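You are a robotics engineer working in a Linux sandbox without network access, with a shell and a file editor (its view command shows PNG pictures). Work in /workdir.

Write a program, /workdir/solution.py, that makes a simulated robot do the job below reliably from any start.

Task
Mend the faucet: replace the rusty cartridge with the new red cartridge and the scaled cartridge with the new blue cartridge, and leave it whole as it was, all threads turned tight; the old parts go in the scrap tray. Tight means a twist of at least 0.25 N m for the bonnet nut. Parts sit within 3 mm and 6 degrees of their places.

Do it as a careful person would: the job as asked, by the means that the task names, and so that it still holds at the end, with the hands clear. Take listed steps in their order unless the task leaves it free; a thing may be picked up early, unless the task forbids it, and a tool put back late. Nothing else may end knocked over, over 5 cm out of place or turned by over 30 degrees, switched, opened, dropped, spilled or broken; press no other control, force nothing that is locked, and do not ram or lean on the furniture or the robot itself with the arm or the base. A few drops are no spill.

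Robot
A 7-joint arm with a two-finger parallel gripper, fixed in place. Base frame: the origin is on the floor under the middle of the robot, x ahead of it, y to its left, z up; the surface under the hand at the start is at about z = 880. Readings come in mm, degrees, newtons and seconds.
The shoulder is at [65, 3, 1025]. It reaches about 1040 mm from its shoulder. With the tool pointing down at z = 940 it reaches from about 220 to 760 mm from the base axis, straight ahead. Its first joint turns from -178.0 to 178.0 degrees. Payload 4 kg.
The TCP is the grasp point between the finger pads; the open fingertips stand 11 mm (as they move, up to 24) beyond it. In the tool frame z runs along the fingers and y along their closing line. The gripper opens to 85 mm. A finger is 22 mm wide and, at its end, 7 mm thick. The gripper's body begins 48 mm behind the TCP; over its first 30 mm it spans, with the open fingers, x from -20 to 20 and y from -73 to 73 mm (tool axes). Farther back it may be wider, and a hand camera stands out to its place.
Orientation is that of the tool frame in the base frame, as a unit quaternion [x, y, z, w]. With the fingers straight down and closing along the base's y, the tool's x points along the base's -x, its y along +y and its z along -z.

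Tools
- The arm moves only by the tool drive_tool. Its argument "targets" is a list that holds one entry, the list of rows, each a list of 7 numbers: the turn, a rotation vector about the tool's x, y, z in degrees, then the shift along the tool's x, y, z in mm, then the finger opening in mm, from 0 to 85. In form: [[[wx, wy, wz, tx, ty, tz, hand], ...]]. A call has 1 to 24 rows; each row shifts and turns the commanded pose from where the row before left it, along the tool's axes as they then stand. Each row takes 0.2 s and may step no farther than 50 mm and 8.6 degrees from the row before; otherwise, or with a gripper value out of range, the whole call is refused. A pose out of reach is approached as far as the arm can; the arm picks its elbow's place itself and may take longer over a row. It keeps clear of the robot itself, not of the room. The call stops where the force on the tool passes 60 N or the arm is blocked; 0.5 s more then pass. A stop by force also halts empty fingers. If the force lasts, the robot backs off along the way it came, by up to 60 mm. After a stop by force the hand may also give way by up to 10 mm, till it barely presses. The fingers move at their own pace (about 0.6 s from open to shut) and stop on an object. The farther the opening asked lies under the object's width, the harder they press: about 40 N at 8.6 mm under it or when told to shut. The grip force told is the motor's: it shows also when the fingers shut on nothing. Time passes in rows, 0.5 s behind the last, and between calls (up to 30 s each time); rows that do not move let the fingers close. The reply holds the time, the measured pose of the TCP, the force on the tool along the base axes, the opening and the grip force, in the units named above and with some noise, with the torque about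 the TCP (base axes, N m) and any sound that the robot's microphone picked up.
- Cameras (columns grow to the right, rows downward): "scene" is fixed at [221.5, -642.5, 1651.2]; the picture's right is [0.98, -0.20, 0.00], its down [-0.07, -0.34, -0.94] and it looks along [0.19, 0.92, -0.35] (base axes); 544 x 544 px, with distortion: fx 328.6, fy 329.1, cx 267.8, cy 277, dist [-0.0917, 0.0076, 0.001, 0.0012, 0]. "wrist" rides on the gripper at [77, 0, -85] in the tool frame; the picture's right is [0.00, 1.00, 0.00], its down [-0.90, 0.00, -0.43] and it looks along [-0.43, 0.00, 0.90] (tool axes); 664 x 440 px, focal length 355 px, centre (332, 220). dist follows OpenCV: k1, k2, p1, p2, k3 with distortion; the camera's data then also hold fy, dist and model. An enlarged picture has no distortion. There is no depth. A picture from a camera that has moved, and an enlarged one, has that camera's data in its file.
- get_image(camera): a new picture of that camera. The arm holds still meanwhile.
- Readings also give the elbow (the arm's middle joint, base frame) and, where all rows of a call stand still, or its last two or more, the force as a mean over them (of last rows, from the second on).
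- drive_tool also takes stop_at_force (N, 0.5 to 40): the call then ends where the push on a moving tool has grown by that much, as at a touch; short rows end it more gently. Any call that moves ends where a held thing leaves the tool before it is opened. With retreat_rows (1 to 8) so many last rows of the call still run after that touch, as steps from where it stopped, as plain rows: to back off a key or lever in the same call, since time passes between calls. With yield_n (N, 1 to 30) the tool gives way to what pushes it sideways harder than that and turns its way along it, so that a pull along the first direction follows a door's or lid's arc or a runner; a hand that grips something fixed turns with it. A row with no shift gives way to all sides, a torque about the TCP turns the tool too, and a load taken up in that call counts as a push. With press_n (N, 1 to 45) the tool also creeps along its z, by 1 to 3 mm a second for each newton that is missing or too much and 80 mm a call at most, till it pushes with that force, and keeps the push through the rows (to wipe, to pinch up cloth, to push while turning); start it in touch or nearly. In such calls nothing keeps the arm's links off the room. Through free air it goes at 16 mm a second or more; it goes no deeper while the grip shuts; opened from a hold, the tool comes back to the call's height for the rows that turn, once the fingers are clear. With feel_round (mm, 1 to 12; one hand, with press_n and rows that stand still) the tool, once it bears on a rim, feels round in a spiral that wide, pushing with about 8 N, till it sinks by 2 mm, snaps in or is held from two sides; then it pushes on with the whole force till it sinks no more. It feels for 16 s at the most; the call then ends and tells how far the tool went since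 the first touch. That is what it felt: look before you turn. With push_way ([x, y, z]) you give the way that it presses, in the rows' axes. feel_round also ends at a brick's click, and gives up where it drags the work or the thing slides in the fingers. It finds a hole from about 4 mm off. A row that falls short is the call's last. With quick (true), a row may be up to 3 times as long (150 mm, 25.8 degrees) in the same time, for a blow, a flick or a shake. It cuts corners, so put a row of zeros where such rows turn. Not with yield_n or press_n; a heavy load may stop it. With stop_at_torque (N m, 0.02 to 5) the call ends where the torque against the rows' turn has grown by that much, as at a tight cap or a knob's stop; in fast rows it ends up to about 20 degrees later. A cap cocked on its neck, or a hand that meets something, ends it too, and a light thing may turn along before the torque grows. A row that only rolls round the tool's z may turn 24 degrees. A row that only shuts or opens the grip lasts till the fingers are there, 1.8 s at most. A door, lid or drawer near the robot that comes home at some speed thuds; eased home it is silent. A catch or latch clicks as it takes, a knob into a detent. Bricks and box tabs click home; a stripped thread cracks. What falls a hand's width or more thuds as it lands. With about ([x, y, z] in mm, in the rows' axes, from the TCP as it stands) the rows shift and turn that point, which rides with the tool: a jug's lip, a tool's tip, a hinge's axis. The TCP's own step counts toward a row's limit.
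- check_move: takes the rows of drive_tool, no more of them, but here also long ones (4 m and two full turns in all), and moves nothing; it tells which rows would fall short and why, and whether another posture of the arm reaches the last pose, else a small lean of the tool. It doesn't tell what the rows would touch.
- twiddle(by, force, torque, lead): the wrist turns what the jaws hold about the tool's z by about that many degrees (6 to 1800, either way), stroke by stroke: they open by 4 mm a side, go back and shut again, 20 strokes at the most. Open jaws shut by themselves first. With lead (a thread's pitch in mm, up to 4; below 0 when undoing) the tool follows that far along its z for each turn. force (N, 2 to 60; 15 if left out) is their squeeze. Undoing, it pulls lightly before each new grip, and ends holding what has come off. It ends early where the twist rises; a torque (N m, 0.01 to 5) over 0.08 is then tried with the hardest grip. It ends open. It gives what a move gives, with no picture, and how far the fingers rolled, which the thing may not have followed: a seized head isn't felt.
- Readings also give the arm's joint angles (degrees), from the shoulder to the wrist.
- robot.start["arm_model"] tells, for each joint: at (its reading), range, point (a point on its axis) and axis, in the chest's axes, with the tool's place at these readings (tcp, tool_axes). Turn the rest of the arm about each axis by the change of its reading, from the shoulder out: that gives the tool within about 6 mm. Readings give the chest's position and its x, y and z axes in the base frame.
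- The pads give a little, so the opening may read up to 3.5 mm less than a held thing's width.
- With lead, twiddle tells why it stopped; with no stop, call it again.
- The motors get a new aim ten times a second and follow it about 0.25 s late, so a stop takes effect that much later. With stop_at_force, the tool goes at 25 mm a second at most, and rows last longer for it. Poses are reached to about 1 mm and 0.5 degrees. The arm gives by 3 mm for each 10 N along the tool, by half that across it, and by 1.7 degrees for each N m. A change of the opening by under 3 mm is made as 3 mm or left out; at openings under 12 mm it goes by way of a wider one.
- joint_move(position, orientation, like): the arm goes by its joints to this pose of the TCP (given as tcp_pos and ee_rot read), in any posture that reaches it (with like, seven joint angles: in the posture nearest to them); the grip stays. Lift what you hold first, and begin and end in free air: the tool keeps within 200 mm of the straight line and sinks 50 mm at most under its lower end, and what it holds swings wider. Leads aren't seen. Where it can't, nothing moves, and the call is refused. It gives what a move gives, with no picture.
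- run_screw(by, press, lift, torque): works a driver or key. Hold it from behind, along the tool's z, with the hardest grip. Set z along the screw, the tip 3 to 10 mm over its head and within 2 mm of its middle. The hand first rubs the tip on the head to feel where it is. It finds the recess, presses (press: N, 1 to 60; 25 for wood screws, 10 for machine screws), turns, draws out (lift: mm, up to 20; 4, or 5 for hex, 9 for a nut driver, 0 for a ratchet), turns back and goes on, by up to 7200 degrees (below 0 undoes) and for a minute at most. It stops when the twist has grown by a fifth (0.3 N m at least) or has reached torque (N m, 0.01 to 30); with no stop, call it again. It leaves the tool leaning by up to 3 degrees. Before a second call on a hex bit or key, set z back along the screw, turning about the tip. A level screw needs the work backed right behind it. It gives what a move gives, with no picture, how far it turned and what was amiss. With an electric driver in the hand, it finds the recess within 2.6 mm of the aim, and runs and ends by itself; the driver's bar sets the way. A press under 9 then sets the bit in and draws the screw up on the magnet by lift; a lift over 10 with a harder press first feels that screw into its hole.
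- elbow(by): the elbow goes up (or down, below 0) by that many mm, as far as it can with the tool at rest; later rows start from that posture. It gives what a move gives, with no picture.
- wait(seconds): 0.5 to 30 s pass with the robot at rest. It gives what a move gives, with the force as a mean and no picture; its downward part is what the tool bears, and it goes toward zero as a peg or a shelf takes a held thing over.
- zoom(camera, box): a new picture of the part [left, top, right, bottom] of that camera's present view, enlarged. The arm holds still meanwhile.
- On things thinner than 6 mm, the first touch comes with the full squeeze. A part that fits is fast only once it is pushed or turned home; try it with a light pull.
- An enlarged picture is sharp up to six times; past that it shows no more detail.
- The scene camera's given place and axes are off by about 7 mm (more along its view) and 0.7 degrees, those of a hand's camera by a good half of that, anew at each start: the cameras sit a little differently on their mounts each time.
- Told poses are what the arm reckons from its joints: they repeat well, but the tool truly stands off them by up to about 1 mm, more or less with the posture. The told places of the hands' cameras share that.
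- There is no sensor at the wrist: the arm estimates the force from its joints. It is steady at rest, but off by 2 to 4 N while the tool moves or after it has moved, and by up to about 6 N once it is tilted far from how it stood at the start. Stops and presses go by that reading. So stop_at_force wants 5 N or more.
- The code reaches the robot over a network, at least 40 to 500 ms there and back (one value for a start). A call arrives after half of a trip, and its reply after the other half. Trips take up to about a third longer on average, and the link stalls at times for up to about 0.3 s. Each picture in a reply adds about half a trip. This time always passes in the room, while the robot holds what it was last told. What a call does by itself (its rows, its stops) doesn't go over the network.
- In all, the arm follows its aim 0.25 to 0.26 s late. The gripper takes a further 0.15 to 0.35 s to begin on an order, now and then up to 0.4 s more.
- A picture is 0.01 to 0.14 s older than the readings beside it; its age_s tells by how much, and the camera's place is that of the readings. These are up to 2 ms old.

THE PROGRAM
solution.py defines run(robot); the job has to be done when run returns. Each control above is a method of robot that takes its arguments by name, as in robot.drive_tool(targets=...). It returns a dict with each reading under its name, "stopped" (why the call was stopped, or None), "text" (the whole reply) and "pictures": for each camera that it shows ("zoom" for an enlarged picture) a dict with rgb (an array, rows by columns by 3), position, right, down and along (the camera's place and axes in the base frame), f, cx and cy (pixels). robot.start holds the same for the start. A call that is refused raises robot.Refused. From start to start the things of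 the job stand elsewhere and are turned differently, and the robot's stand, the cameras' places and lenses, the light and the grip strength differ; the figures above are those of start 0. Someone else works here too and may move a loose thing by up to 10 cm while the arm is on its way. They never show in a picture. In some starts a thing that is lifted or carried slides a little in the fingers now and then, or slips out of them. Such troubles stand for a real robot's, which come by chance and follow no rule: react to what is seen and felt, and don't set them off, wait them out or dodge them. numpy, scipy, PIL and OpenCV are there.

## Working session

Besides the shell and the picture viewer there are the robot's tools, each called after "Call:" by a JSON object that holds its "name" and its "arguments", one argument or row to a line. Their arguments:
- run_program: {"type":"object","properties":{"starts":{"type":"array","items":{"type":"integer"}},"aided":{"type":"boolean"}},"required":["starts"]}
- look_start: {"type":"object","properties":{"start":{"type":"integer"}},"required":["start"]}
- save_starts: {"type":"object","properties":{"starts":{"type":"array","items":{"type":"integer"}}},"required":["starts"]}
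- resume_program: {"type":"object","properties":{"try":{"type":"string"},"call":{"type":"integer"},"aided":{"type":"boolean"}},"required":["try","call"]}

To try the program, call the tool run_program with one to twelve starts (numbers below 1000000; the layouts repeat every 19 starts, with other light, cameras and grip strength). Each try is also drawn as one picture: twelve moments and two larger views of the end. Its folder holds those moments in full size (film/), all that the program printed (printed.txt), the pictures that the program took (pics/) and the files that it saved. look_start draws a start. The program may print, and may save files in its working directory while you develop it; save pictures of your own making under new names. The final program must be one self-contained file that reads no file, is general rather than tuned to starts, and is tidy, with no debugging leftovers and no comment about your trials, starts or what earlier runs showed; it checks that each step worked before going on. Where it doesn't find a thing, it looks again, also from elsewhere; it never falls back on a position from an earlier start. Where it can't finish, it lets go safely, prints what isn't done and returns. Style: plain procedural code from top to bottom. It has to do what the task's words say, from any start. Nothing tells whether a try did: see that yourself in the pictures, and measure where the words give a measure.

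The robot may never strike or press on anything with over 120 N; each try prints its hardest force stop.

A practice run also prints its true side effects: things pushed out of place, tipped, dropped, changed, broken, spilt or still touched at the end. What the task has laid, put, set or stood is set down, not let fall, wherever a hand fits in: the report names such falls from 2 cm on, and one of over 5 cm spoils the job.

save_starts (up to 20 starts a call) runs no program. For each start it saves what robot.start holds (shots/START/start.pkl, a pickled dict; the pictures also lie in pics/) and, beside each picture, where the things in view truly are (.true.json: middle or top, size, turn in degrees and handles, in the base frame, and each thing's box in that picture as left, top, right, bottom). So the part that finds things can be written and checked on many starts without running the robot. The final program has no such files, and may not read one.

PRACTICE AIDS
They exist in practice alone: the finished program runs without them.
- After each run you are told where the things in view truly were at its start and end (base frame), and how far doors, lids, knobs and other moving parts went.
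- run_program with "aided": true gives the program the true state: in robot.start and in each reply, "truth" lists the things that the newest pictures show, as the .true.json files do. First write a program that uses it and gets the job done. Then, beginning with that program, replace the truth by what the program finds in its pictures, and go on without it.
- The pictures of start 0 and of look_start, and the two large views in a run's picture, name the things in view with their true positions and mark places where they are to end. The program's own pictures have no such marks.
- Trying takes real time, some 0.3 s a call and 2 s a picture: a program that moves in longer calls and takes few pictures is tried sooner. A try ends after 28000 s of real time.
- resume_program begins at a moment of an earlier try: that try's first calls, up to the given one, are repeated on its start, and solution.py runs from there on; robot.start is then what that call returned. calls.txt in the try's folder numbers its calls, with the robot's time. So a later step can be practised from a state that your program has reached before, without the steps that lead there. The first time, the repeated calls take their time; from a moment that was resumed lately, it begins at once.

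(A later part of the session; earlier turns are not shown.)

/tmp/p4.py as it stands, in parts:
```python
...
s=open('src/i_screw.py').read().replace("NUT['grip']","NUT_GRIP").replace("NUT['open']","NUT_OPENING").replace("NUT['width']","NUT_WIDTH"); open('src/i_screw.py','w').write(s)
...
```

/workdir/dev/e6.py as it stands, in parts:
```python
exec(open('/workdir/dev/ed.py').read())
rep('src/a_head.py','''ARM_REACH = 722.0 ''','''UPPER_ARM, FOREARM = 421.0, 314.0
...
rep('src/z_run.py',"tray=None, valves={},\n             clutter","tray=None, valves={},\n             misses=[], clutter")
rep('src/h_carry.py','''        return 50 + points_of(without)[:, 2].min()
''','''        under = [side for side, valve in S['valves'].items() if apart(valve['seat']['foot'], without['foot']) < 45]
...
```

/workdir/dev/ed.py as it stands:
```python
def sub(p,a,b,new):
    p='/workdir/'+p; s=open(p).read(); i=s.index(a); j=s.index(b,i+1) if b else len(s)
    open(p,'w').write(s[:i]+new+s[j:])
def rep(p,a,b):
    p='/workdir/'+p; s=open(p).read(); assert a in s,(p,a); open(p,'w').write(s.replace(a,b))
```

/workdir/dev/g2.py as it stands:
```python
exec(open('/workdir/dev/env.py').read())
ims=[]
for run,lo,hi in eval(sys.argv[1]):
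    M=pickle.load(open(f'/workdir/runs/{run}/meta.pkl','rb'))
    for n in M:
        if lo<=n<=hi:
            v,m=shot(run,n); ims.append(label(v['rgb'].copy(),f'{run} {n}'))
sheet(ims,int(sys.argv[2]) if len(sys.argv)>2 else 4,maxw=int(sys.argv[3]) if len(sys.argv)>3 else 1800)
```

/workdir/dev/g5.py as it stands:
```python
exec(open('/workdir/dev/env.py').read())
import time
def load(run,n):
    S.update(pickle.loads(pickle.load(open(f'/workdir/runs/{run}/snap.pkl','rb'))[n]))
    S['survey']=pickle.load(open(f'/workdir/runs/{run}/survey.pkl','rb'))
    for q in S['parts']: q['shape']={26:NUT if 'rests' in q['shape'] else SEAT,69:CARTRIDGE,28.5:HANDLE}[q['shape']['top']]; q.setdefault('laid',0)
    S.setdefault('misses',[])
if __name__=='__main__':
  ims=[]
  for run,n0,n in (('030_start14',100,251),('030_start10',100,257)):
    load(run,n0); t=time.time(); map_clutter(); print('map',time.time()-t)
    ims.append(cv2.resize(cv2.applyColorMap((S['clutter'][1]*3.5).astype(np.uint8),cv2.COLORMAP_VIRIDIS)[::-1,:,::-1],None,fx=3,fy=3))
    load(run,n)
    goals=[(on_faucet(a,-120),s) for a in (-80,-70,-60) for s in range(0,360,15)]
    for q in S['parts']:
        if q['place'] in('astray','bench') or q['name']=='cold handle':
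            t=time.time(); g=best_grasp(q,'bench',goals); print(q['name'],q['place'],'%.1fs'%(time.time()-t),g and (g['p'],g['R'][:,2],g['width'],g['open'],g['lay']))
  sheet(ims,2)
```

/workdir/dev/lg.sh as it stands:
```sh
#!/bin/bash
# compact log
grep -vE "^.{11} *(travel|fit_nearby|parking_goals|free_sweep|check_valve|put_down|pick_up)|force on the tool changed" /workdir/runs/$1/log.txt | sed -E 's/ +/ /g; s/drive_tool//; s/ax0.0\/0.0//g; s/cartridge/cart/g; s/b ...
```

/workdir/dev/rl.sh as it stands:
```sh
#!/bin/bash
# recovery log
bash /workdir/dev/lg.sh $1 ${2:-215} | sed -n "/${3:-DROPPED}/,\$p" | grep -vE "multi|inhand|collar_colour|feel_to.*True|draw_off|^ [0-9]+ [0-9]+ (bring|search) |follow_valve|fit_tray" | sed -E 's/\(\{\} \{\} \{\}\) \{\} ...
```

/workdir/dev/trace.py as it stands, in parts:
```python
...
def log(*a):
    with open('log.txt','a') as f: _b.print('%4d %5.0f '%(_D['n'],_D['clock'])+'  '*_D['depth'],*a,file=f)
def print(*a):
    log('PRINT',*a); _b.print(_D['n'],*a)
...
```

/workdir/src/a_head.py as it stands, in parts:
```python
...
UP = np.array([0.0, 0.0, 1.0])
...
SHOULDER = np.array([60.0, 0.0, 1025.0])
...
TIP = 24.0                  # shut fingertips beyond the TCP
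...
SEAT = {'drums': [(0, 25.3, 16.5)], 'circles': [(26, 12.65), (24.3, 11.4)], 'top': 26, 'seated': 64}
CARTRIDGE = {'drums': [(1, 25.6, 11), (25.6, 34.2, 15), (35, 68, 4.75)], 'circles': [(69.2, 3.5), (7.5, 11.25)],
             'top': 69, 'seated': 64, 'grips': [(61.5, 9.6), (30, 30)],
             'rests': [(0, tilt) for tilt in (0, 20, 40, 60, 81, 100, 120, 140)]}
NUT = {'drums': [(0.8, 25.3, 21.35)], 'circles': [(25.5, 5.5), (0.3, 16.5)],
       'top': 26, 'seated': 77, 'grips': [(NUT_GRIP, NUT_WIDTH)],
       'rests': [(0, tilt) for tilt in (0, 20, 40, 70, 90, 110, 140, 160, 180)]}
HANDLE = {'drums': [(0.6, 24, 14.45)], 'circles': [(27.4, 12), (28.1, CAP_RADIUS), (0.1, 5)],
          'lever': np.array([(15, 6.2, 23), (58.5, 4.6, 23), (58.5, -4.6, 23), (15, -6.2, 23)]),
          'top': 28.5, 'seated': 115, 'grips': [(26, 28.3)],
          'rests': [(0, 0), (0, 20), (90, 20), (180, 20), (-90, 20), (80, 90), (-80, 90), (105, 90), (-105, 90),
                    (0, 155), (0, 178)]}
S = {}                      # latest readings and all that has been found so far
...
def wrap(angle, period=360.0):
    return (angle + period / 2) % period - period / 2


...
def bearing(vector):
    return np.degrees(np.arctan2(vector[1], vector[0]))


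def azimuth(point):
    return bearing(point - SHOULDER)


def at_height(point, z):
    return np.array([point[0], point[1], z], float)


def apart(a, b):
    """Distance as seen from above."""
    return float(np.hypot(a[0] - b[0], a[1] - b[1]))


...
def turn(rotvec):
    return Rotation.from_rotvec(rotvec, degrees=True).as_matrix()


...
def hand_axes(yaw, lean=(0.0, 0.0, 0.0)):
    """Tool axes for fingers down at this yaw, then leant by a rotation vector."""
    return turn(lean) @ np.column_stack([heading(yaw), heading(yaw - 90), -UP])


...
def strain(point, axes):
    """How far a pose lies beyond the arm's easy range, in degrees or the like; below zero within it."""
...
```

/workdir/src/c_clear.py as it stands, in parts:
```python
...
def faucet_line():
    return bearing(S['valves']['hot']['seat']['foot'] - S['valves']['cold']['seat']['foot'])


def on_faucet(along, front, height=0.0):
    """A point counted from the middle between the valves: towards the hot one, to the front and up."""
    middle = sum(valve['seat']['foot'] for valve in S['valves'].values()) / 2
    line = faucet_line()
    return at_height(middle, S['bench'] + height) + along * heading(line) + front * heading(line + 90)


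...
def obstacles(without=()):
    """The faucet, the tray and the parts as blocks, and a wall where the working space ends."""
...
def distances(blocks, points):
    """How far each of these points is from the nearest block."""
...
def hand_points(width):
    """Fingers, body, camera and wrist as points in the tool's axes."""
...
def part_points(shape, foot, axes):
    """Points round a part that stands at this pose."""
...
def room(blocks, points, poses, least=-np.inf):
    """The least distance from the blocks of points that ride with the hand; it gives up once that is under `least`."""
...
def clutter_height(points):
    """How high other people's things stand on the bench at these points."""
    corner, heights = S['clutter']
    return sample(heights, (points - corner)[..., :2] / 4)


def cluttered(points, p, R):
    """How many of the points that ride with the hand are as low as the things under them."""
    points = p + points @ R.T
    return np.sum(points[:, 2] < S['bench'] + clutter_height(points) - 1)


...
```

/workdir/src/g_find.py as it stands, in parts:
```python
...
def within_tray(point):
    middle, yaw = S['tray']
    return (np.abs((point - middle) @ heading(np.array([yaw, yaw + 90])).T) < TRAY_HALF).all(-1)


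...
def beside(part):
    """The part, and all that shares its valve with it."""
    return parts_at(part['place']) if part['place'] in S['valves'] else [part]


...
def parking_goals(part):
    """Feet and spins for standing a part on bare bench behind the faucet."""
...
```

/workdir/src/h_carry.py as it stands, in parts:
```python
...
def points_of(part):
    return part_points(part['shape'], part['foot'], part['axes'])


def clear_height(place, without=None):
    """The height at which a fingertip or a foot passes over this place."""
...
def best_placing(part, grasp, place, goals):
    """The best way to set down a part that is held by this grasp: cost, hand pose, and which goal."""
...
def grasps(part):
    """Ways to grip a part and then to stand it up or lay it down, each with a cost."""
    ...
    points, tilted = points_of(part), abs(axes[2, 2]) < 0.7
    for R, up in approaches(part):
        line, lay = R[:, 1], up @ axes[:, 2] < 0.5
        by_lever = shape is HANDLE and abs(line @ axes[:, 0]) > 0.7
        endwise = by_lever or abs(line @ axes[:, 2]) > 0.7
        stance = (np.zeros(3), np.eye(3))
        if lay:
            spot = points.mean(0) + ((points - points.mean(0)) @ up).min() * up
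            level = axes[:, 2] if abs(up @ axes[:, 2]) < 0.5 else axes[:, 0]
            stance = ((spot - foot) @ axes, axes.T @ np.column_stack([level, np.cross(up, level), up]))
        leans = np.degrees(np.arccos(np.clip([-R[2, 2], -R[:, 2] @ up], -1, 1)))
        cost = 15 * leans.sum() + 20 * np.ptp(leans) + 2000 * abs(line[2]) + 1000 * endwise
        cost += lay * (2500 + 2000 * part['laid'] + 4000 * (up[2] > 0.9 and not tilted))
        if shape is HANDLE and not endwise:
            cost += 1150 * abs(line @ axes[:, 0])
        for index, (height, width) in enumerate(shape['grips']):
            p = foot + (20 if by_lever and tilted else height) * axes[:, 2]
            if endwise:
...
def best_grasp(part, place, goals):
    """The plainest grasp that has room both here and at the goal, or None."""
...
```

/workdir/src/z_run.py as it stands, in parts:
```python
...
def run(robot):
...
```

```bash
cd /workdir; bash dev/rl.sh 037_start24 210 | awk '$1>745 && $1<900'; echo; bash dev/rl.sh 037_start26 210 | awk '$1>620 && $1<680'
```

```text
(no output)
```

```bash
cd /workdir && cat dev/rl.sh; bash dev/rl.sh 037_start24 210 'slipped' | head -50; echo; bash dev/rl.sh 037_start26 210 'slipped' | head -20
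```

```text
#!/bin/bash
# recovery log
bash /workdir/dev/lg.sh $1 ${2:-215} | sed -n "/${3:-DROPPED}/,\$p" | grep -vE "multi|inhand|collar_colour|feel_to.*True|draw_off|^ [0-9]+ [0-9]+ (bring|search) |follow_valve|fit_tray" | sed -E 's/\(\{\} \{\} \{\}\) \{\} \[[^]]*\] \[[^]]*\]//; s/ bench \[[0-9]+\]//; s/np.//g'
 765 1138 !! travel Trouble('the cold handle slipped out of the fingers')
 765 1138 !! put_down Trouble('the cold handle slipped out of the fingers')
 765 1138 PRINT Trying again: the cold handle slipped out of the fingers.
 780 1159 changed_spots cold handle -> [8] 1.27[570. 70. 898.] 0.30[685. 215. 898.] 0.24[680. 155. 898.] 0.24[250. 160. 898.] 0.22[695. 90. 898.] 0.20[415. 225. 956.] 0.19[375. 180. 898.] 0.14[515. 220. 956.] 
 787 1173 fit_anyhow  -> (0.51 [567.08 66.74 909.14] ax-8.6/1.8) mid [567.49 66.57 894.9 ] z [ 0.03 -0.01 -1. ] x [ 0.99 -0.15 0.03] cpu7.7
 787 1173 identify cold handle [570.1 70.2 897.85] -> True astray T[589.0, 64.0, 894.0] yaw-7.0 tilt180 z[880.0, 908.0] cpu7.9
 790 1188 best_grasp cold handle -> {} p [589.41 63.18 897. ] z [ 0.03 -0.01 -1. ] yaw 81 w 72.6/85 lay True cpu9.4
 803 1220 has_slid cold handle -> True hold [ -6.5 -22.22 -5.95] pitch -5.6 | p [567.14 67.37 909.5 ] ax-120.0/0.6 T[566.0, 66.0, 907.0] yaw151.0 tilt179 z[892.0, 922.0] 
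 821 1245 fit_anyhow  -> (0.49 [581.49 47.8 909.09] ax148.3/3.4) mid [580.7 48.06 894.87] z [-0.06 0.02 -1. ] x [-0.85 0.52 0.06] cpu7.6
 821 1245 identify cold handle [586.13 56.2 894.1 ] -> True astray T[562.0, 60.0, 894.0] yaw148.0 tilt180 z[880.0, 908.0] cpu7.8
 825 1257 best_grasp cold handle -> {} p [561.5 59.73 897.62] z [-0.06 0.02 -1. ] yaw 58 w 72.6/85 lay True cpu10.4
 841 1288 has_slid cold handle -> True hold [-5.7 22.56 -5.25] pitch -8.3 | p [577.26 57.34 910.66] ax59.2/0.3 T[577.0, 57.0, 907.0] yaw149.0 tilt176 z[890.0, 923.0] 
 858 1312 fit_anyhow  -> (0.51 [600.47 53.73 908.59] ax152.7/2.8) mid [600.01 54.26 894.36] z [-0.03 0.04 -1. ] x [-0.89 0.46 0.05] cpu8.3
 858 1312 identify cold handle [596.14 46.21 894.1 ] -> True astray T[580.0, 64.0, 894.0] yaw154.0 tilt180 z[880.0, 908.0] cpu8.5
 861 1326 best_grasp cold handle -> {} p [580.26 64.72 896.87] z [-0.03 0.04 -1. ] yaw 63 w 72.6/85 lay True cpu7.6
 881 1359 has_slid cold handle -> True hold [-3.46 22.46 -7.54] pitch -8.2 | p [597.41 57.55 909.99] ax60.0/0.7 T[597.0, 57.0, 906.0] yaw151.0 tilt177 z[890.0, 923.0] 
 899 1385 fit_anyhow  -> (0.51 [619.72 51.74 908.45] ax151.8/5.2) mid [618.79 52.62 894.25] z [-0.07 0.06 -1. ] x [-0.88 0.47 0.09] cpu7.8
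 899 1385 identify cold handle [616.14 46.24 894.1 ] -> True astray T[600.0, 62.0, 894.0] yaw152.0 tilt180 z[880.0, 908.0] cpu7.9
 901 1397 best_grasp cold handle -> {} p [598.85 63.61 897.76] z [-0.07 0.06 -1. ] yaw 62 w 72.6/85 lay True cpu6.6
 919 1428 has_slid cold handle -> True hold [-6.83 22.96 -5.85] pitch -7.5 | p [606.89 58.4 910.59] ax59.9/0.6 T[605.0, 57.0, 905.0] yaw150.0 tilt175 z[888.0, 923.0] 
 937 1452 fit_anyhow  -> (0.50 [629.97 53.29 908.17] ax152.8/1.7) mid [630.2 53.64 893.92] z [ 0.02 0.02 -1. ] x [-0.89 0.46 -0. ] cpu8.0
 937 1452 identify cold handle [626.14 46.26 894.1 ] -> True astray T[610.0, 63.0, 894.0] yaw155.0 tilt180 z[880.0, 908.0] cpu8.2
 940 1466 best_grasp cold handle -> {} p [610.98 63.92 895.29] z [ 0.02 0.02 -1. ] yaw 63 w 72.6/85 lay True cpu8.1
 956 1494 has_slid cold handle -> True hold [ -0.12 21.82 -10.07] pitch -7.6 | p [597.15 67.19 910.14] ax60.0/0.2 T[597.0, 67.0, 908.0] yaw151.0 tilt179 z[893.0, 922.0] 
 973 1518 fit_anyhow  -> (0.53 [619.39 59.6 908.56] ax148.1/2.8) mid [618.95 60.14 894.33] z [-0.03 0.04 -1. ] x [-0.85 0.53 0.05] cpu7.9
 973 1518 identify cold handle [616.13 56.24 894.1 ] -> True astray T[600.0, 71.0, 894.0] yaw149.0 tilt180 z[880.0, 908.0] cpu8.1
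 975 1530 best_grasp cold handle -> {} p [600.06 72.09 896.84] z [-0.03 0.04 -1. ] yaw 58 w 72.6/85 lay True cpu8.7
 991 1559 has_slid cold handle -> True hold [-5.18 22.45 -6.16] pitch -7.0 | p [597.53 67.59 911.03] ax60.3/0.3 T[597.0, 67.0, 907.0] yaw151.0 tilt177 z[891.0, 923.0] 
1008 1585 fit_anyhow  -> (0.50 [620.09 63.11 908.48] ax151.9/5.4) mid [619.13 64.05 894.29] z [-0.07 0.07 -1. ] x [-0.88 0.47 0.09] cpu7.9
1008 1585 identify cold handle [616.13 56.24 894.1 ] -> True astray T[600.0, 74.0, 894.0] yaw152.0 tilt180 z[880.0, 908.0] cpu8.1
1010 1597 best_grasp cold handle -> {} p [599.16 75.08 897.9 ] z [-0.07 0.07 -1. ] yaw 62 w 72.6/85 lay True cpu9.2
1025 1626 has_slid cold handle -> True hold [-6.52 22.96 -5.27] pitch -9.1 | p [597.59 67.85 910.76] ax59.9/0.5 T[596.0, 67.0, 905.0] yaw150.0 tilt173 z[886.0, 924.0] 
1044 1651 fit_anyhow  -> (0.47 [618.22 64.69 907.91] ax153.4/4.2) mid [619.16 65.11 893.7 ] z [ 0.07 0.03 -1. ] x [-0.89 0.45 -0.05] cpu8.0
1044 1651 identify cold handle [616.13 56.24 894.1 ] -> True astray T[598.0, 73.0, 894.0] yaw157.0 tilt180 z[880.0, 908.0] cpu8.2
1047 1664 best_grasp cold handle -> {} p [600.43 75.22 896.18] z [ 0.07 0.03 -1. ] yaw 64 w 72.6/85 lay True cpu8.4
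1067 1697 has_slid cold handle -> True hold [ 3.48 20.52 -10.86] pitch -12.7 | p [598.44 67.23 913.21] ax59.7/0.0 T[597.0, 65.0, 909.0] yaw153.0 tilt176 z[893.0, 926.0] 
1075 1707 feel_to [598.88 68.36 893.01] ax51.5/13.0 -> False at [599.6 68.8 900.1] F [ 0.7 -0.1 -1.2] 
1090 1727 fit_anyhow  -> (0.48 [617.85 57.49 908.64] ax145.1/5.7) mid [616.85 58.48 894.46] z [-0.07 0.07 -1. ] x [-0.82 0.57 0.1 ] cpu8.5
1090 1727 identify cold handle [616.13 56.24 894.1 ] -> True astray T[599.0, 70.0, 894.0] yaw145.0 tilt180 z[880.0, 908.0] cpu8.7
1092 1740 best_grasp cold handle -> {} p [598.2 71.73 898.12] z [-0.07 0.07 -1. ] yaw 55 w 72.6/85 lay True cpu10.2
1109 1771 has_slid cold handle -> True hold [-6.92 23.09 -5.1 ] pitch -8.0 | p [596.44 68.54 910.71] ax60.0/0.4 T[596.0, 68.0, 905.0] yaw150.0 tilt174 z[888.0, 923.0] 
1125 1794 fit_anyhow  -> (0.50 [619.54 64.12 908.54] ax153.9/2.6) mid [619.14 64.62 894.31] z [-0.03 0.04 -1. ] x [-0.9 0.44 0.04] cpu8.9
1125 1794 identify cold handle [616.13 56.24 894.1 ] -> True astray T[599.0, 73.0, 894.0] yaw155.0 tilt180 z[880.0, 908.0] cpu9.1
1128 1808 best_grasp cold handle -> {} p [599.23 74.64 896.7 ] z [-0.03 0.04 -1. ] yaw 64 w 72.6/85 lay True cpu9.0
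1143 1836 has_slid cold handle -> True hold [-4.17 22.41 -7.71] pitch -9.5 | p [597.19 67.31 909.92] ax60.3/0.6 T[596.0, 66.0, 907.0] yaw151.0 tilt177 z[891.0, 923.0] 
1164 1865 fit_anyhow  -> (0.50 [620.19 61.37 908.51] ax152.0/5.3) mid [619.23 62.27 894.32] z [-0.07 0.06 -1. ] x [-0.88 0.47 0.09] cpu8.7
1164 1865 identify cold handle [616.13 56.24 894.1 ] -> True astray T[600.0, 72.0, 894.0] yaw152.0 tilt180 z[880.0, 908.0] cpu8.9
1167 1878 best_grasp cold handle -> {} p [599.23 73.22 897.89] z [-0.07 0.06 -1. ] yaw 62 w 72.6/85 lay True cpu10.1
1184 1910 has_slid cold handle -> True hold [-3.11 23.02 -6.11] pitch -11.8 | p [596.15 67.82 911.47] ax60.2/0.5 T[596.0, 68.0, 906.0] yaw150.0 tilt175 z[889.0, 924.0] 
1191 1918 !! bring Trouble('the cold handle could not be brought to its place')

 635 1157 !! travel Trouble('the blue cart slipped out of the fingers')
 635 1157 !! put_down Trouble('the blue cart slipped out of the fingers')
 635 1157 PRINT Trying again: the blue cart slipped out of the fingers.
 650 1181 changed_spots blue cart -> [8] 1.23[405. 190. 898.] 0.83[380. 245. 956.] 0.40[600. 185. 898.] 0.40[600. 245. 898.] 0.39[610. 125. 898.] 0.29[325. 325. 898.] 0.19[375. 110. 898.] 0.17[255. 195. 898.] 
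 659 1200 fit_anyhow  -> (0.58 [388.12 170.73 891.19] ax53.7/80.3) mid [408.17 198.2 897. ] z [0.58 0.8 0.17] x [ 0.1 0.14 -0.99] cpu5.7
 659 1200 identify blue cart [404.53 190.26 897.9 ] -> True astray T[409.0, 198.0, 896.0] yaw123.0 tilt80 z[871.0, 922.0] cpu6.0
 663 1215 best_grasp blue cart -> None None 
 663 1215 PRINT Trying again: the hand has no room to take the blue cart.
 670 1234 fit_anyhow  -> (0.52 [388.18 170.57 891.57] ax54.3/80.7) mid [408.24 198.07 897.17] z [0.58 0.8 0.16] x [ 0.09 0.13 -0.99] cpu5.6
 670 1234 identify blue cart [408.17 198.2 897. ] -> True astray T[409.0, 198.0, 896.0] yaw123.0 tilt80 z[871.0, 922.0] cpu5.9
 673 1244 best_grasp blue cart -> None None 
 673 1244 PRINT Trying again: the hand has no room to take the blue cart.
 683 1265 fit_anyhow  -> (0.52 [388.21 170.68 891.29] ax53.8/80.2) mid [408.21 198.18 897.14] z [0.58 0.8 0.17] x [ 0.1 0.14 -0.99] cpu6.0
 683 1265 identify blue cart [408.24 198.07 897.17] -> True astray T[409.0, 198.0, 896.0] yaw123.0 tilt80 z[871.0, 922.0] cpu6.2
 685 1274 best_grasp blue cart -> None None 
 685 1274 PRINT Trying again: the hand has no room to take the blue cart.
 694 1295 fit_anyhow  -> (0.51 [388.14 170.73 891.32] ax59.4/80.7) mid [408.19 198.25 896.88] z [0.58 0.8 0.16] x [ 0.08 0.14 -0.99] cpu6.1
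 694 1295 identify blue cart [408.21 198.18 897.14] -> True astray T[409.0, 198.0, 896.0] yaw123.0 tilt80 z[871.0, 922.0] cpu6.4
 697 1305 best_grasp blue cart -> None None 
 697 1305 PRINT Trying again: the hand has no room to take the blue cart.
```

```bash
cd /workdir && cat > dev/h3.py <<'E'
__name__='x'
exec(open('/workdir/dev/g5.py').read())
def why(run,n,name):
    load(run,n); S['clutter']=pickle.load(open(f'/workdir/runs/{run}/clutter.pkl','rb'))
    part=[q for q in S['parts'] if q['name']==name][0]
    blocks=obstacles(beside(part)); top = max(points_of(part)[:, 2].max() + 14, clear_height(part['place'], part))
    goals=[(on_faucet(a,f),s) for a in (-130,-60,0,60,100) for f in (-120,-150) for s in range(0,360,15)]
    goals.sort(key=lambda g:apart(g[0],part['foot']))
    rows=[]
    for cost,g in sorted(grasps(part),key=by_first):
        p,R=g['p'],g['R']; above=at_height(p,top+TIP+3); pts=hand_points(g['open']); poses=[(p, R), ((p + above) / 2, R), (above, R)]
        st=max(strain(*q) for q in poses); low=p[2] + (pts[pts[:, 2] < -20] @ R[2]).min()-S['bench']
        rm=room(blocks,pts,poses); cl=cluttered(pts,p,R)
        up=R@g['hold'][1]@g['stance'][1][:,2]
        pl=best_placing(part,g,'bench',goals)[0] if st<=0 and rm>2 and low>3 else None
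        rows.append((rm,'%5.0f p%s z%s x%s up%s w%.0f/%.0f lay%d strain %.0f low %.0f room %.1f clut %d place %s'%(cost,p.round(),R[:,2],R[:,0],up,g['width'],g['open'],g['lay'],st,low,rm,cl,pl and round(pl) if pl!=np.inf else 'inf'),up,st,g))
    return rows
if len(sys.argv)>1:
  r=why('037_start24',789,'cold handle')
  for x in r:
    if x[2][2]<0.5 and x[4]['open']==85: print(x[1])
  r=why('037_start26',662,'blue cartridge')
  for x in sorted(r,key=lambda x:-x[0])[:22]: print(x[1])
E
python3 dev/h3.py 1 | cut -c1-190 | awk 'NR<=12 || NR>n-24' n=$(python3 dev/h3.py 1 | wc -l); python3 dev/g2.py "[('037_start24',783,803),('037_start26',652,663)]" 5
```

```text
 5074 p[590.  68. 900.] z[-0.09 -0.74 -0.66] x[ 0.12  0.65 -0.75] up[ 0.15  0.99 -0.01] w73/85 lay1 strain -21 low 2 room -11.1 clut 0 place None
 5077 p[589.  59. 900.] z[ 0.13  0.73 -0.67] x[0.08 0.67 0.74] up[-0.15 -0.99  0.01] w73/85 lay1 strain -23 low 22 room 25.5 clut 25 place 444
 5136 p[589.  59. 900.] z[ 0.13  0.73 -0.67] x[-0.08 -0.67 -0.74] up[-0.15 -0.99  0.01] w73/85 lay1 strain -52 low 4 room 25.5 clut 55 place 437
 5254 p[590.  68. 900.] z[-0.09 -0.74 -0.66] x[-0.12 -0.65  0.75] up[ 0.15  0.99 -0.01] w73/85 lay1 strain -19 low 22 room -6.0 clut 0 place None
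 5293 p[590.  67. 901.] z[-0.06 -0.59 -0.8 ] x[ 0.14  0.79 -0.59] up[ 0.15  0.99 -0.01] w73/85 lay1 strain -34 low 29 room -12.6 clut 0 place None
 5321 p[589.  59. 901.] z[ 0.11  0.57 -0.81] x[0.1  0.81 0.58] up[-0.15 -0.99  0.01] w73/85 lay1 strain -35 low 29 room 25.0 clut 4 place inf
 5404 p[589.  59. 901.] z[ 0.11  0.57 -0.81] x[-0.1  -0.81 -0.58] up[-0.15 -0.99  0.01] w73/85 lay1 strain -45 low 29 room 25.0 clut 20 place 2736
 5473 p[590.  67. 901.] z[-0.06 -0.59 -0.8 ] x[-0.14 -0.79  0.59] up[ 0.15  0.99 -0.01] w73/85 lay1 strain -22 low 29 room 3.5 clut 0 place inf
 5555 p[590.  68. 899.] z[-0.11 -0.86 -0.49] x[ 0.1   0.48 -0.87] up[ 0.15  0.99 -0.01] w73/85 lay1 strain -8 low -25 room -12.1 clut 20 place None
 5566 p[589.  59. 899.] z[ 0.14  0.85 -0.51] x[0.05 0.5  0.86] up[-0.15 -0.99  0.01] w73/85 lay1 strain -14 low 14 room 25.9 clut 51 place 444
 5606 p[589.  59. 899.] z[ 0.14  0.85 -0.51] x[-0.05 -0.5  -0.86] up[-0.15 -0.99  0.01] w73/85 lay1 strain -52 low -23 room 25.9 clut 114 place None
 5735 p[590.  68. 899.] z[-0.11 -0.86 -0.49] x[-0.1  -0.48  0.87] up[ 0.15  0.99 -0.01] w73/85 lay1 strain -8 low 13 room -9.5 clut 0 place None
 4416 p[406. 195. 907.] z[ 0.24  0.33 -0.91] x[0.54 0.74 0.41] up[-0.1  -0.14  0.99] w30/38 lay1 strain -8 low 44 room -0.8 clut 0 place None
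 4581 p[406. 195. 907.] z[ 0.24  0.33 -0.91] x[-0.54 -0.74 -0.41] up[-0.1  -0.14  0.99] w30/38 lay1 strain -8 low 44 room -0.8 clut 0 place None
 3876 p[406. 195. 907.] z[ 0.24  0.33 -0.91] x[0.54 0.74 0.41] up[-0.1  -0.14  0.99] w30/47 lay1 strain -8 low 45 room -1.0 clut 0 place None
 4041 p[406. 195. 907.] z[ 0.24  0.33 -0.91] x[-0.54 -0.74 -0.41] up[-0.1  -0.14  0.99] w30/47 lay1 strain -8 low 45 room -1.0 clut 0 place None
 4835 p[405. 194. 907.] z[ 0.35  0.47 -0.81] x[0.48 0.65 0.59] up[-0.1  -0.14  0.99] w30/38 lay1 strain -4 low 38 room -1.3 clut 0 place None
 4882 p[405. 194. 907.] z[ 0.35  0.47 -0.81] x[-0.48 -0.65 -0.59] up[-0.1  -0.14  0.99] w30/38 lay1 strain -4 low 38 room -1.3 clut 0 place None
 4295 p[405. 194. 907.] z[ 0.35  0.47 -0.81] x[0.48 0.65 0.59] up[-0.1  -0.14  0.99] w30/47 lay1 strain -4 low 39 room -1.3 clut 0 place None
 4342 p[405. 194. 907.] z[ 0.35  0.47 -0.81] x[-0.48 -0.65 -0.59] up[-0.1  -0.14  0.99] w30/47 lay1 strain -4 low 38 room -1.3 clut 0 place None
 2935 p[423. 219. 911.] z[ 0.12  0.17 -0.98] x[0.58 0.79 0.21] up[-0.1  -0.14  0.99] w10/27 lay1 strain -23 low 53 room -2.0 clut 0 place None
 3057 p[423. 219. 912.] z[ 0.  0. -1.] x[-0.59 -0.81  0.  ] up[-0.1  -0.14  0.99] w10/27 lay1 strain 2 low 58 room -2.0 clut 0 place None
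 3115 p[423. 219. 911.] z[ 0.12  0.17 -0.98] x[-0.58 -0.79 -0.21] up[-0.1  -0.14  0.99] w10/27 lay1 strain -7 low 53 room -2.0 clut 0 place None
 3269 p[423. 219. 913.] z[ 0.24  0.33 -0.91] x[0.54 0.74 0.41] up[-0.1  -0.14  0.99] w10/27 lay1 strain -9 low 49 room -2.0 clut 0 place None
 3449 p[423. 219. 913.] z[ 0.24  0.33 -0.91] x[-0.54 -0.74 -0.41] up[-0.1  -0.14  0.99] w10/27 lay1 strain -9 low 49 room -2.0 clut 0 place None
 3475 p[423. 219. 911.] z[ 0.12  0.17 -0.98] x[0.58 0.79 0.21] up[-0.1  -0.14  0.99] w10/18 lay1 strain -23 low 52 room -2.0 clut 0 place None
 3532 p[406. 195. 906.] z[ 0.12  0.17 -0.98] x[0.58 0.79 0.21] up[-0.1  -0.14  0.99] w30/47 lay1 strain -20 low 49 room -2.0 clut 0 place None
 3597 p[423. 219. 912.] z[ 0.  0. -1.] x[-0.59 -0.81  0.  ] up[-0.1  -0.14  0.99] w10/18 lay1 strain 2 low 58 room -2.0 clut 0 place None
 3655 p[405. 194. 906.] z[ 0.  0. -1.] x[-0.59 -0.81  0.  ] up[-0.1  -0.14  0.99] w30/47 lay1 strain 0 low 55 room -2.0 clut 0 place None
 3655 p[423. 219. 911.] z[ 0.12  0.17 -0.98] x[-0.58 -0.79 -0.21] up[-0.1  -0.14  0.99] w10/18 lay1 strain -7 low 52 room -2.0 clut 0 place None
 3687 p[423. 219. 913.] z[ 0.35  0.47 -0.81] x[0.48 0.65 0.59] up[-0.1  -0.14  0.99] w10/27 lay1 strain -6 low 43 room -2.0 clut 0 place None
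 3712 p[406. 195. 906.] z[ 0.12  0.17 -0.98] x[-0.58 -0.79 -0.21] up[-0.1  -0.14  0.99] w30/47 lay1 strain -9 low 49 room -2.0 clut 0 place None
 3750 p[423. 219. 913.] z[ 0.35  0.47 -0.81] x[-0.48 -0.65 -0.59] up[-0.1  -0.14  0.99] w10/27 lay1 strain -6 low 43 room -2.0 clut 0 place None
 3809 p[423. 219. 913.] z[ 0.24  0.33 -0.91] x[0.54 0.74 0.41] up[-0.1  -0.14  0.99] w10/18 lay1 strain -9 low 48 room -2.0 clut 0 place None
```

View /workdir/v/z.png

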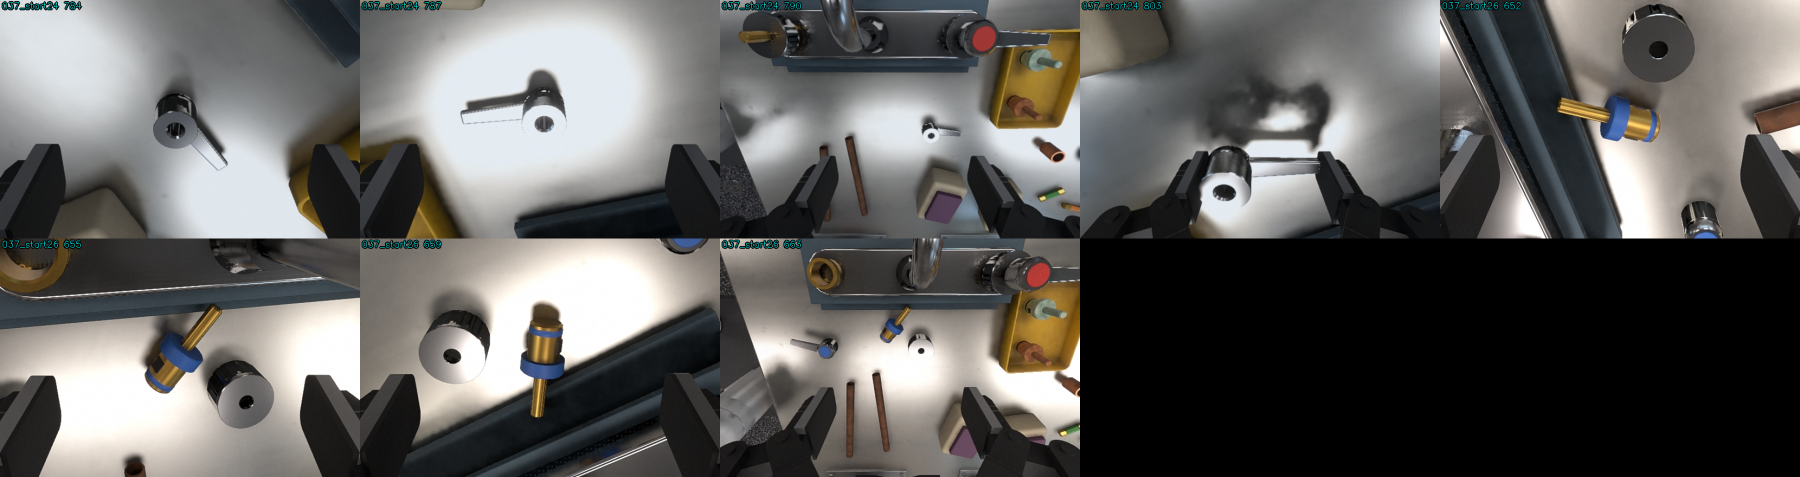

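```bash
cd /workdir && python3 - <<'E'
exec(open('/workdir/dev/ed.py').read())
rep('src/h_carry.py',"else axes[:, 0]\n","else axes[:, 1]\n")
E
grep -h "identify.*True" runs/03[0-7]_*/log.txt | grep -v "bench T\|tray T\|hot T\|cold T" | sed -E 's/^ *[0-9]+ +[0-9]+ +identify //' | awk '{k=$1" "$2; if(k!=last) print; last=k}' | sed -E 's/\[[^]]*\] -> True//' | cut -c1-110 | sort | awk '{print}' | head -70
cat > dev/mc.py <<'E'
__name__='x'
exec(open('/workdir/dev/g5.py').read())
RUNS=['037_start%d'%k for k in (11,18,20,21,22,23,24,25,26,27,29,33)]
def free_bench(near):
    corner,H=S['clutter']
    bare=cv2.resize((H<4).astype(np.uint8),None,fx=2,fy=2,interpolation=cv2.INTER_NEAREST)
    return corner,2*cv2.distanceTransform(bare,cv2.DIST_L2,5)
_C={}
def setup(seed):
    rng=np.random.default_rng(seed); run=RUNS[rng.integers(len(RUNS))]; side=['hot','cold'][rng.integers(2)]
    if run not in _C:
        _C[run]=(pickle.load(open(f'/workdir/runs/{run}/snap.pkl','rb')),pickle.load(open(f'/workdir/runs/{run}/clutter.pkl','rb')),[l.split() for l in open(f'/workdir/runs/{run}/log.txt') if ' pick_up ' in l and '->' not in l and '!!' not in l])
    snap,cl,picks=_C[run]
    pk=picks[rng.integers(len(picks))]
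    S.update(pickle.loads(snap[int(pk[0])])); S['clutter']=cl; S['misses']=[]
    for q in S['parts']: q['shape']={26:NUT if 'rests' in q['shape'] else SEAT,69:CARTRIDGE,28.5:HANDLE}[q['shape']['top']]
    part=[q for q in S['parts'] if q['name']==' '.join(pk[3:-1])][0]; shape=part['shape']; src=part['foot']
    blocks=obstacles([part])
    for _ in range(1000):
        if shape is CARTRIDGE: spin,tilt=0,[81,81,81,81,102][rng.integers(5)]
        elif shape is NUT: spin,tilt=0,[90,90,180,180,0][rng.integers(5)]
        else: spin,tilt=[(0,180),(0,180),(83,90),(-83,90),(0,0)][rng.integers(5)]
        axes=Rotation.from_euler('zyz',[spin,tilt,rng.uniform(0,360)],degrees=True).as_matrix()
        pts=part_points(shape,np.zeros(3),axes)
        foot=at_height(src+rng.normal(0,[40,80][rng.integers(2)],3),S['bench']-pts[:,2].min())
        if within_tray(foot+pts.mean(0)): foot[2]+=4
        if distances(blocks,foot+pts).min()>0 and clutter_height(foot+pts).max()<4 and apart(foot,SHOULDER)>150: break
    part.update(foot=foot,axes=axes,place='astray' if tilt else 'tray' if within_tray(foot) else 'bench',laid=0)
    S['p']=at_height(foot,S['bench']+200); S['R']=hand_axes(azimuth(foot))
    loc=(foot+pts.mean(0)-on_faucet(0,0))@turn(faucet_line()*UP)
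    return part,'%d %s %s tilt%d along %.0f front %.0f dir %.0f r %.0f'%(seed,run[9:],part['name'],tilt,loc[0],loc[1],wrap(bearing(axes[:,2 if 10<tilt<170 else 0])-faucet_line()),apart(foot,SHOULDER))
def sim(seed):
    part,text=setup(seed); steps=[]; t=time.process_time()
    for k in range(6):
        try: goals=parking_goals(part)
        except Trouble: return text+' NOPARK'
        g=best_grasp(part,'bench',goals)
        if not g:
            if 'dragging' in globals() and (way:=dragging(part)):
                part['foot']=part['foot']+way[2]; steps.append('drag'); continue
            return text+' FAIL '+' '.join(steps)+' cpu%.0f'%(time.process_time()-t)
        pts=hand_points(g['open']); cl=cluttered(pts,g['p'],g['R']); rm=room(obstacles([part]),pts,[(g['p'],g['R'])])
        _,p,R,goal=best_placing(part,g,'bench',goals)
        steps.append('%s(w%.0f r%.0f c%d/%d)'%('lay' if g['lay'] else 'up',g['width'],min(rm,99),cl,cluttered(pts,p,R)))
        part.update(foot=p+R@g['hold'][0],axes=R@g['hold'][1]); part['laid']=part['laid']+1 if g['lay'] else 0
        part['place']='astray'; S['p'],S['R']=p+100*UP,hand_axes(azimuth(p))
        if part['axes'][2,2]>0.99: return text+' ok '+' '.join(steps)+' cpu%.0f'%(time.process_time()-t)
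    return text+' LOOP '+' '.join(steps)
if len(sys.argv)>1 and sys.argv[0].endswith('mc.py'):
    for seed in eval(sys.argv[1]): print(sim(seed),flush=True)
E
(OMP_NUM_THREADS=1 timeout 500 python3 dev/mc.py "range(0,400,2)" > /tmp/mc0.txt &  OMP_NUM_THREADS=1 timeout 500 python3 dev/mc.py "range(1,400,2)" > /tmp/mc1.txt; wait); cat /tmp/mc?.txt | wc -l; cat /tmp/mc?.txt | grep -v " ok "
```

```text
cold bonnet nut  astray - cpu4.8
hot bonnet nut  astray - cpu4.6
65
0 29 cold handle tilt180 along -149 front -92 dir 128 r 261 LOOP lay(w28 r16 c0/0) lay(w28 r14 c0/0) lay(w28 r12 c0/0) lay(w28 r12 c0/0) lay(w28 r12 c0/0) lay(w73 r14 c0/0)
4 26 scaled cartridge tilt81 along -202 front -5 dir -9 r 307 LOOP lay(w10 r11 c0/0) lay(w10 r12 c0/0) lay(w10 r12 c0/0) lay(w10 r12 c0/0) lay(w10 r12 c0/0) lay(w10 r12 c0/0)
6 23 cold handle tilt180 along -147 front -80 dir -2 r 277 LOOP lay(w73 r6 c0/0) lay(w28 r20 c0/0) lay(w28 r11 c0/0) lay(w28 r11 c0/0) lay(w28 r11 c0/0) lay(w28 r11 c0/0)
16 24 cold handle tilt180 along 106 front -140 dir 109 r 536 LOOP lay(w73 r16 c0/0) lay(w73 r25 c0/0) lay(w73 r16 c0/0) lay(w73 r14 c0/0) lay(w73 r14 c0/0) lay(w73 r14 c0/0)
24 22 scaled cartridge tilt102 along -89 front -86 dir 136 r 363 FAIL  cpu0
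26 29 cold handle tilt180 along -84 front 86 dir 127 r 404 FAIL  cpu0
30 18 blue cartridge tilt81 along 29 front 84 dir 33 r 576 FAIL  cpu0
44 26 scaled cartridge tilt81 along -211 front 79 dir 31 r 362 LOOP lay(w10 r22 c1/0) lay(w10 r12 c0/0) lay(w10 r12 c0/0) lay(w10 r12 c0/0) lay(w10 r12 c0/0) lay(w10 r12 c0/0)
56 22 hot bonnet nut tilt180 along -195 front -22 dir 136 r 226 LOOP lay(w43 r5 c2/0) lay(w43 r36 c0/0) lay(w43 r32 c0/0) lay(w43 r25 c0/0) lay(w43 r20 c0/0) lay(w43 r18 c0/0)
62 23 cold handle tilt180 along -144 front -92 dir 180 r 313 FAIL  cpu0
9 23 cold handle tilt180 along -97 front -102 dir -133 r 355 LOOP lay(w28 r4 c0/0) lay(w73 r44 c0/0) lay(w73 r44 c0/0) lay(w73 r44 c0/0) lay(w73 r44 c0/0) lay(w73 r44 c0/0)
15 33 scaled cartridge tilt81 along 3 front 68 dir -31 r 433 FAIL  cpu0
23 11 hot bonnet nut tilt90 along -40 front -92 dir 123 r 377 FAIL  cpu0
25 24 cold handle tilt180 along 136 front -104 dir -102 r 577 LOOP lay(w28 r9 c0/0) lay(w73 r14 c0/0) lay(w73 r14 c0/0) lay(w73 r14 c0/0) lay(w73 r14 c0/0) lay(w73 r14 c0/0)
29 33 cold bonnet nut tilt90 along -164 front -20 dir 137 r 261 FAIL  cpu0
31 24 cold handle tilt90 along -182 front 47 dir 63 r 349 LOOP lay(w28 r5 c0/0) lay(w28 r36 c0/0) lay(w28 r39 c0/0) lay(w28 r39 c0/0) lay(w28 r39 c0/0) lay(w28 r39 c0/0)
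43 24 blue cartridge tilt102 along -170 front -2 dir 95 r 317 LOOP lay(w70 r14 c0/0) lay(w10 r68 c1/0) lay(w10 r54 c0/0) lay(w10 r50 c0/0) lay(w10 r50 c0/0) lay(w10 r50 c0/0)
51 22 cold handle tilt180 along -146 front -114 dir 84 r 293 LOOP lay(w28 r20 c0/0) lay(w73 r57 c0/0) lay(w73 r47 c0/0) lay(w73 r47 c0/0) lay(w73 r47 c0/0) lay(w73 r47 c0/0)
63 23 cold handle tilt90 along -207 front -222 dir 110 r 271 LOOP lay(w28 r99 c0/0) lay(w28 r99 c0/0) lay(w28 r99 c0/0) lay(w28 r99 c0/0) lay(w28 r99 c0/0) lay(w28 r99 c0/0)
```

```bash
cd /workdir && grep -h -B1 "slipped out" runs/0[23]*/log.txt | grep "> drive_tool" | cut -c1-220 | head -20; grep -n "goals\[\|goal\[\|valve_goals\|'laid'" src/*.py dev/trace.py | cut -c1-170
```

```text
 549   828      > drive_tool {} stop: stopped in row 4: the held thing left the tool; the commanded pose is  [] [ 288.7   80.7 1039.4] F [2.4 1.  0.2] Tz -0.04 w 0.0 
 225   338      > drive_tool {} stop: stopped in row 3: the held thing left the tool; the commanded pose is  [] [ 645.9  306.7 1051. ] F [ 0.6  1.  -0.9] Tz -0.07 w 0.0 
 306   553      > drive_tool {} stop: stopped in row 8: the held thing left the tool; the commanded pose is  [] [ 275.5 -133.5  991. ] F [ 0.5 -1.1  0.5] Tz -0.05 w 0.0 
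 376   630      > drive_tool {} stop: stopped in row 18: the held thing left the tool; the commanded pose is ['heard: thud, thud'] [ 435.   252.2 1105. ] F [ 0.3 -1.1  0.4] Tz -0.16 w 0.0 
 225   347      > drive_tool {} stop: stopped in row 6: the held thing left the tool; the commanded pose is  [] [ 398.1 -244.9  992.4] F [ 0.4  0.  -0.4] Tz -0.09 w 58.4 
 803  1230      > drive_tool {} stop:  ['heard: thud'] [ 358.6  -79.6 1075.1] F [ 0.3 -0.4 -0.3] Tz -0.03 w 0.0 
 765  1138      > drive_tool {} stop: stopped in row 6: the held thing left the tool; the commanded pose is  [] [ 380.9  104.3 1076.1] F [ 1.1  0.5 -0.1] Tz -0.24 w 0.0 
 635  1157      > drive_tool {} stop: stopped in row 4: the held thing left the tool; the commanded pose is  [] [ 368.9  146.4 1049.9] F [ 0.   0.1 -0.5] Tz 0.17 w 0.0 
src/f_faucet.py:57:            'colour': colour, 'laid': 0}
src/g_find.py:380:def valve_goals(part, side):
src/h_carry.py:36:    lift = (clear_height(place, part) - goals[0][0][2]) * UP
src/h_carry.py:41:        options.append((2 * apart(spot, goals[0][0]) + 0.4 * effort(p, R), p, R, spot, spin))
src/h_carry.py:90:        cost += lay * (2500 + 2000 * part['laid'] + 4000 * (up[2] > 0.9 and not tilted))
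src/h_carry.py:164:            part['laid'] = part['laid'] + 1 if grasp['lay'] else 0
src/h_carry.py:198:    above = p + (clear_height(place) - goal[0][2]) * UP
src/h_carry.py:213:        p, R, goal = hover(part, place, sorted(goals, key=lambda other: apart(other[0], goal[0])))
src/h_carry.py:242:    return valve_goals(part, place)
src/z_run.py:36:        if home and abs(wrap(bearing(handle['axes'][:, 0]) - valve_goals(handle, side)[0][1])) < 4:
```

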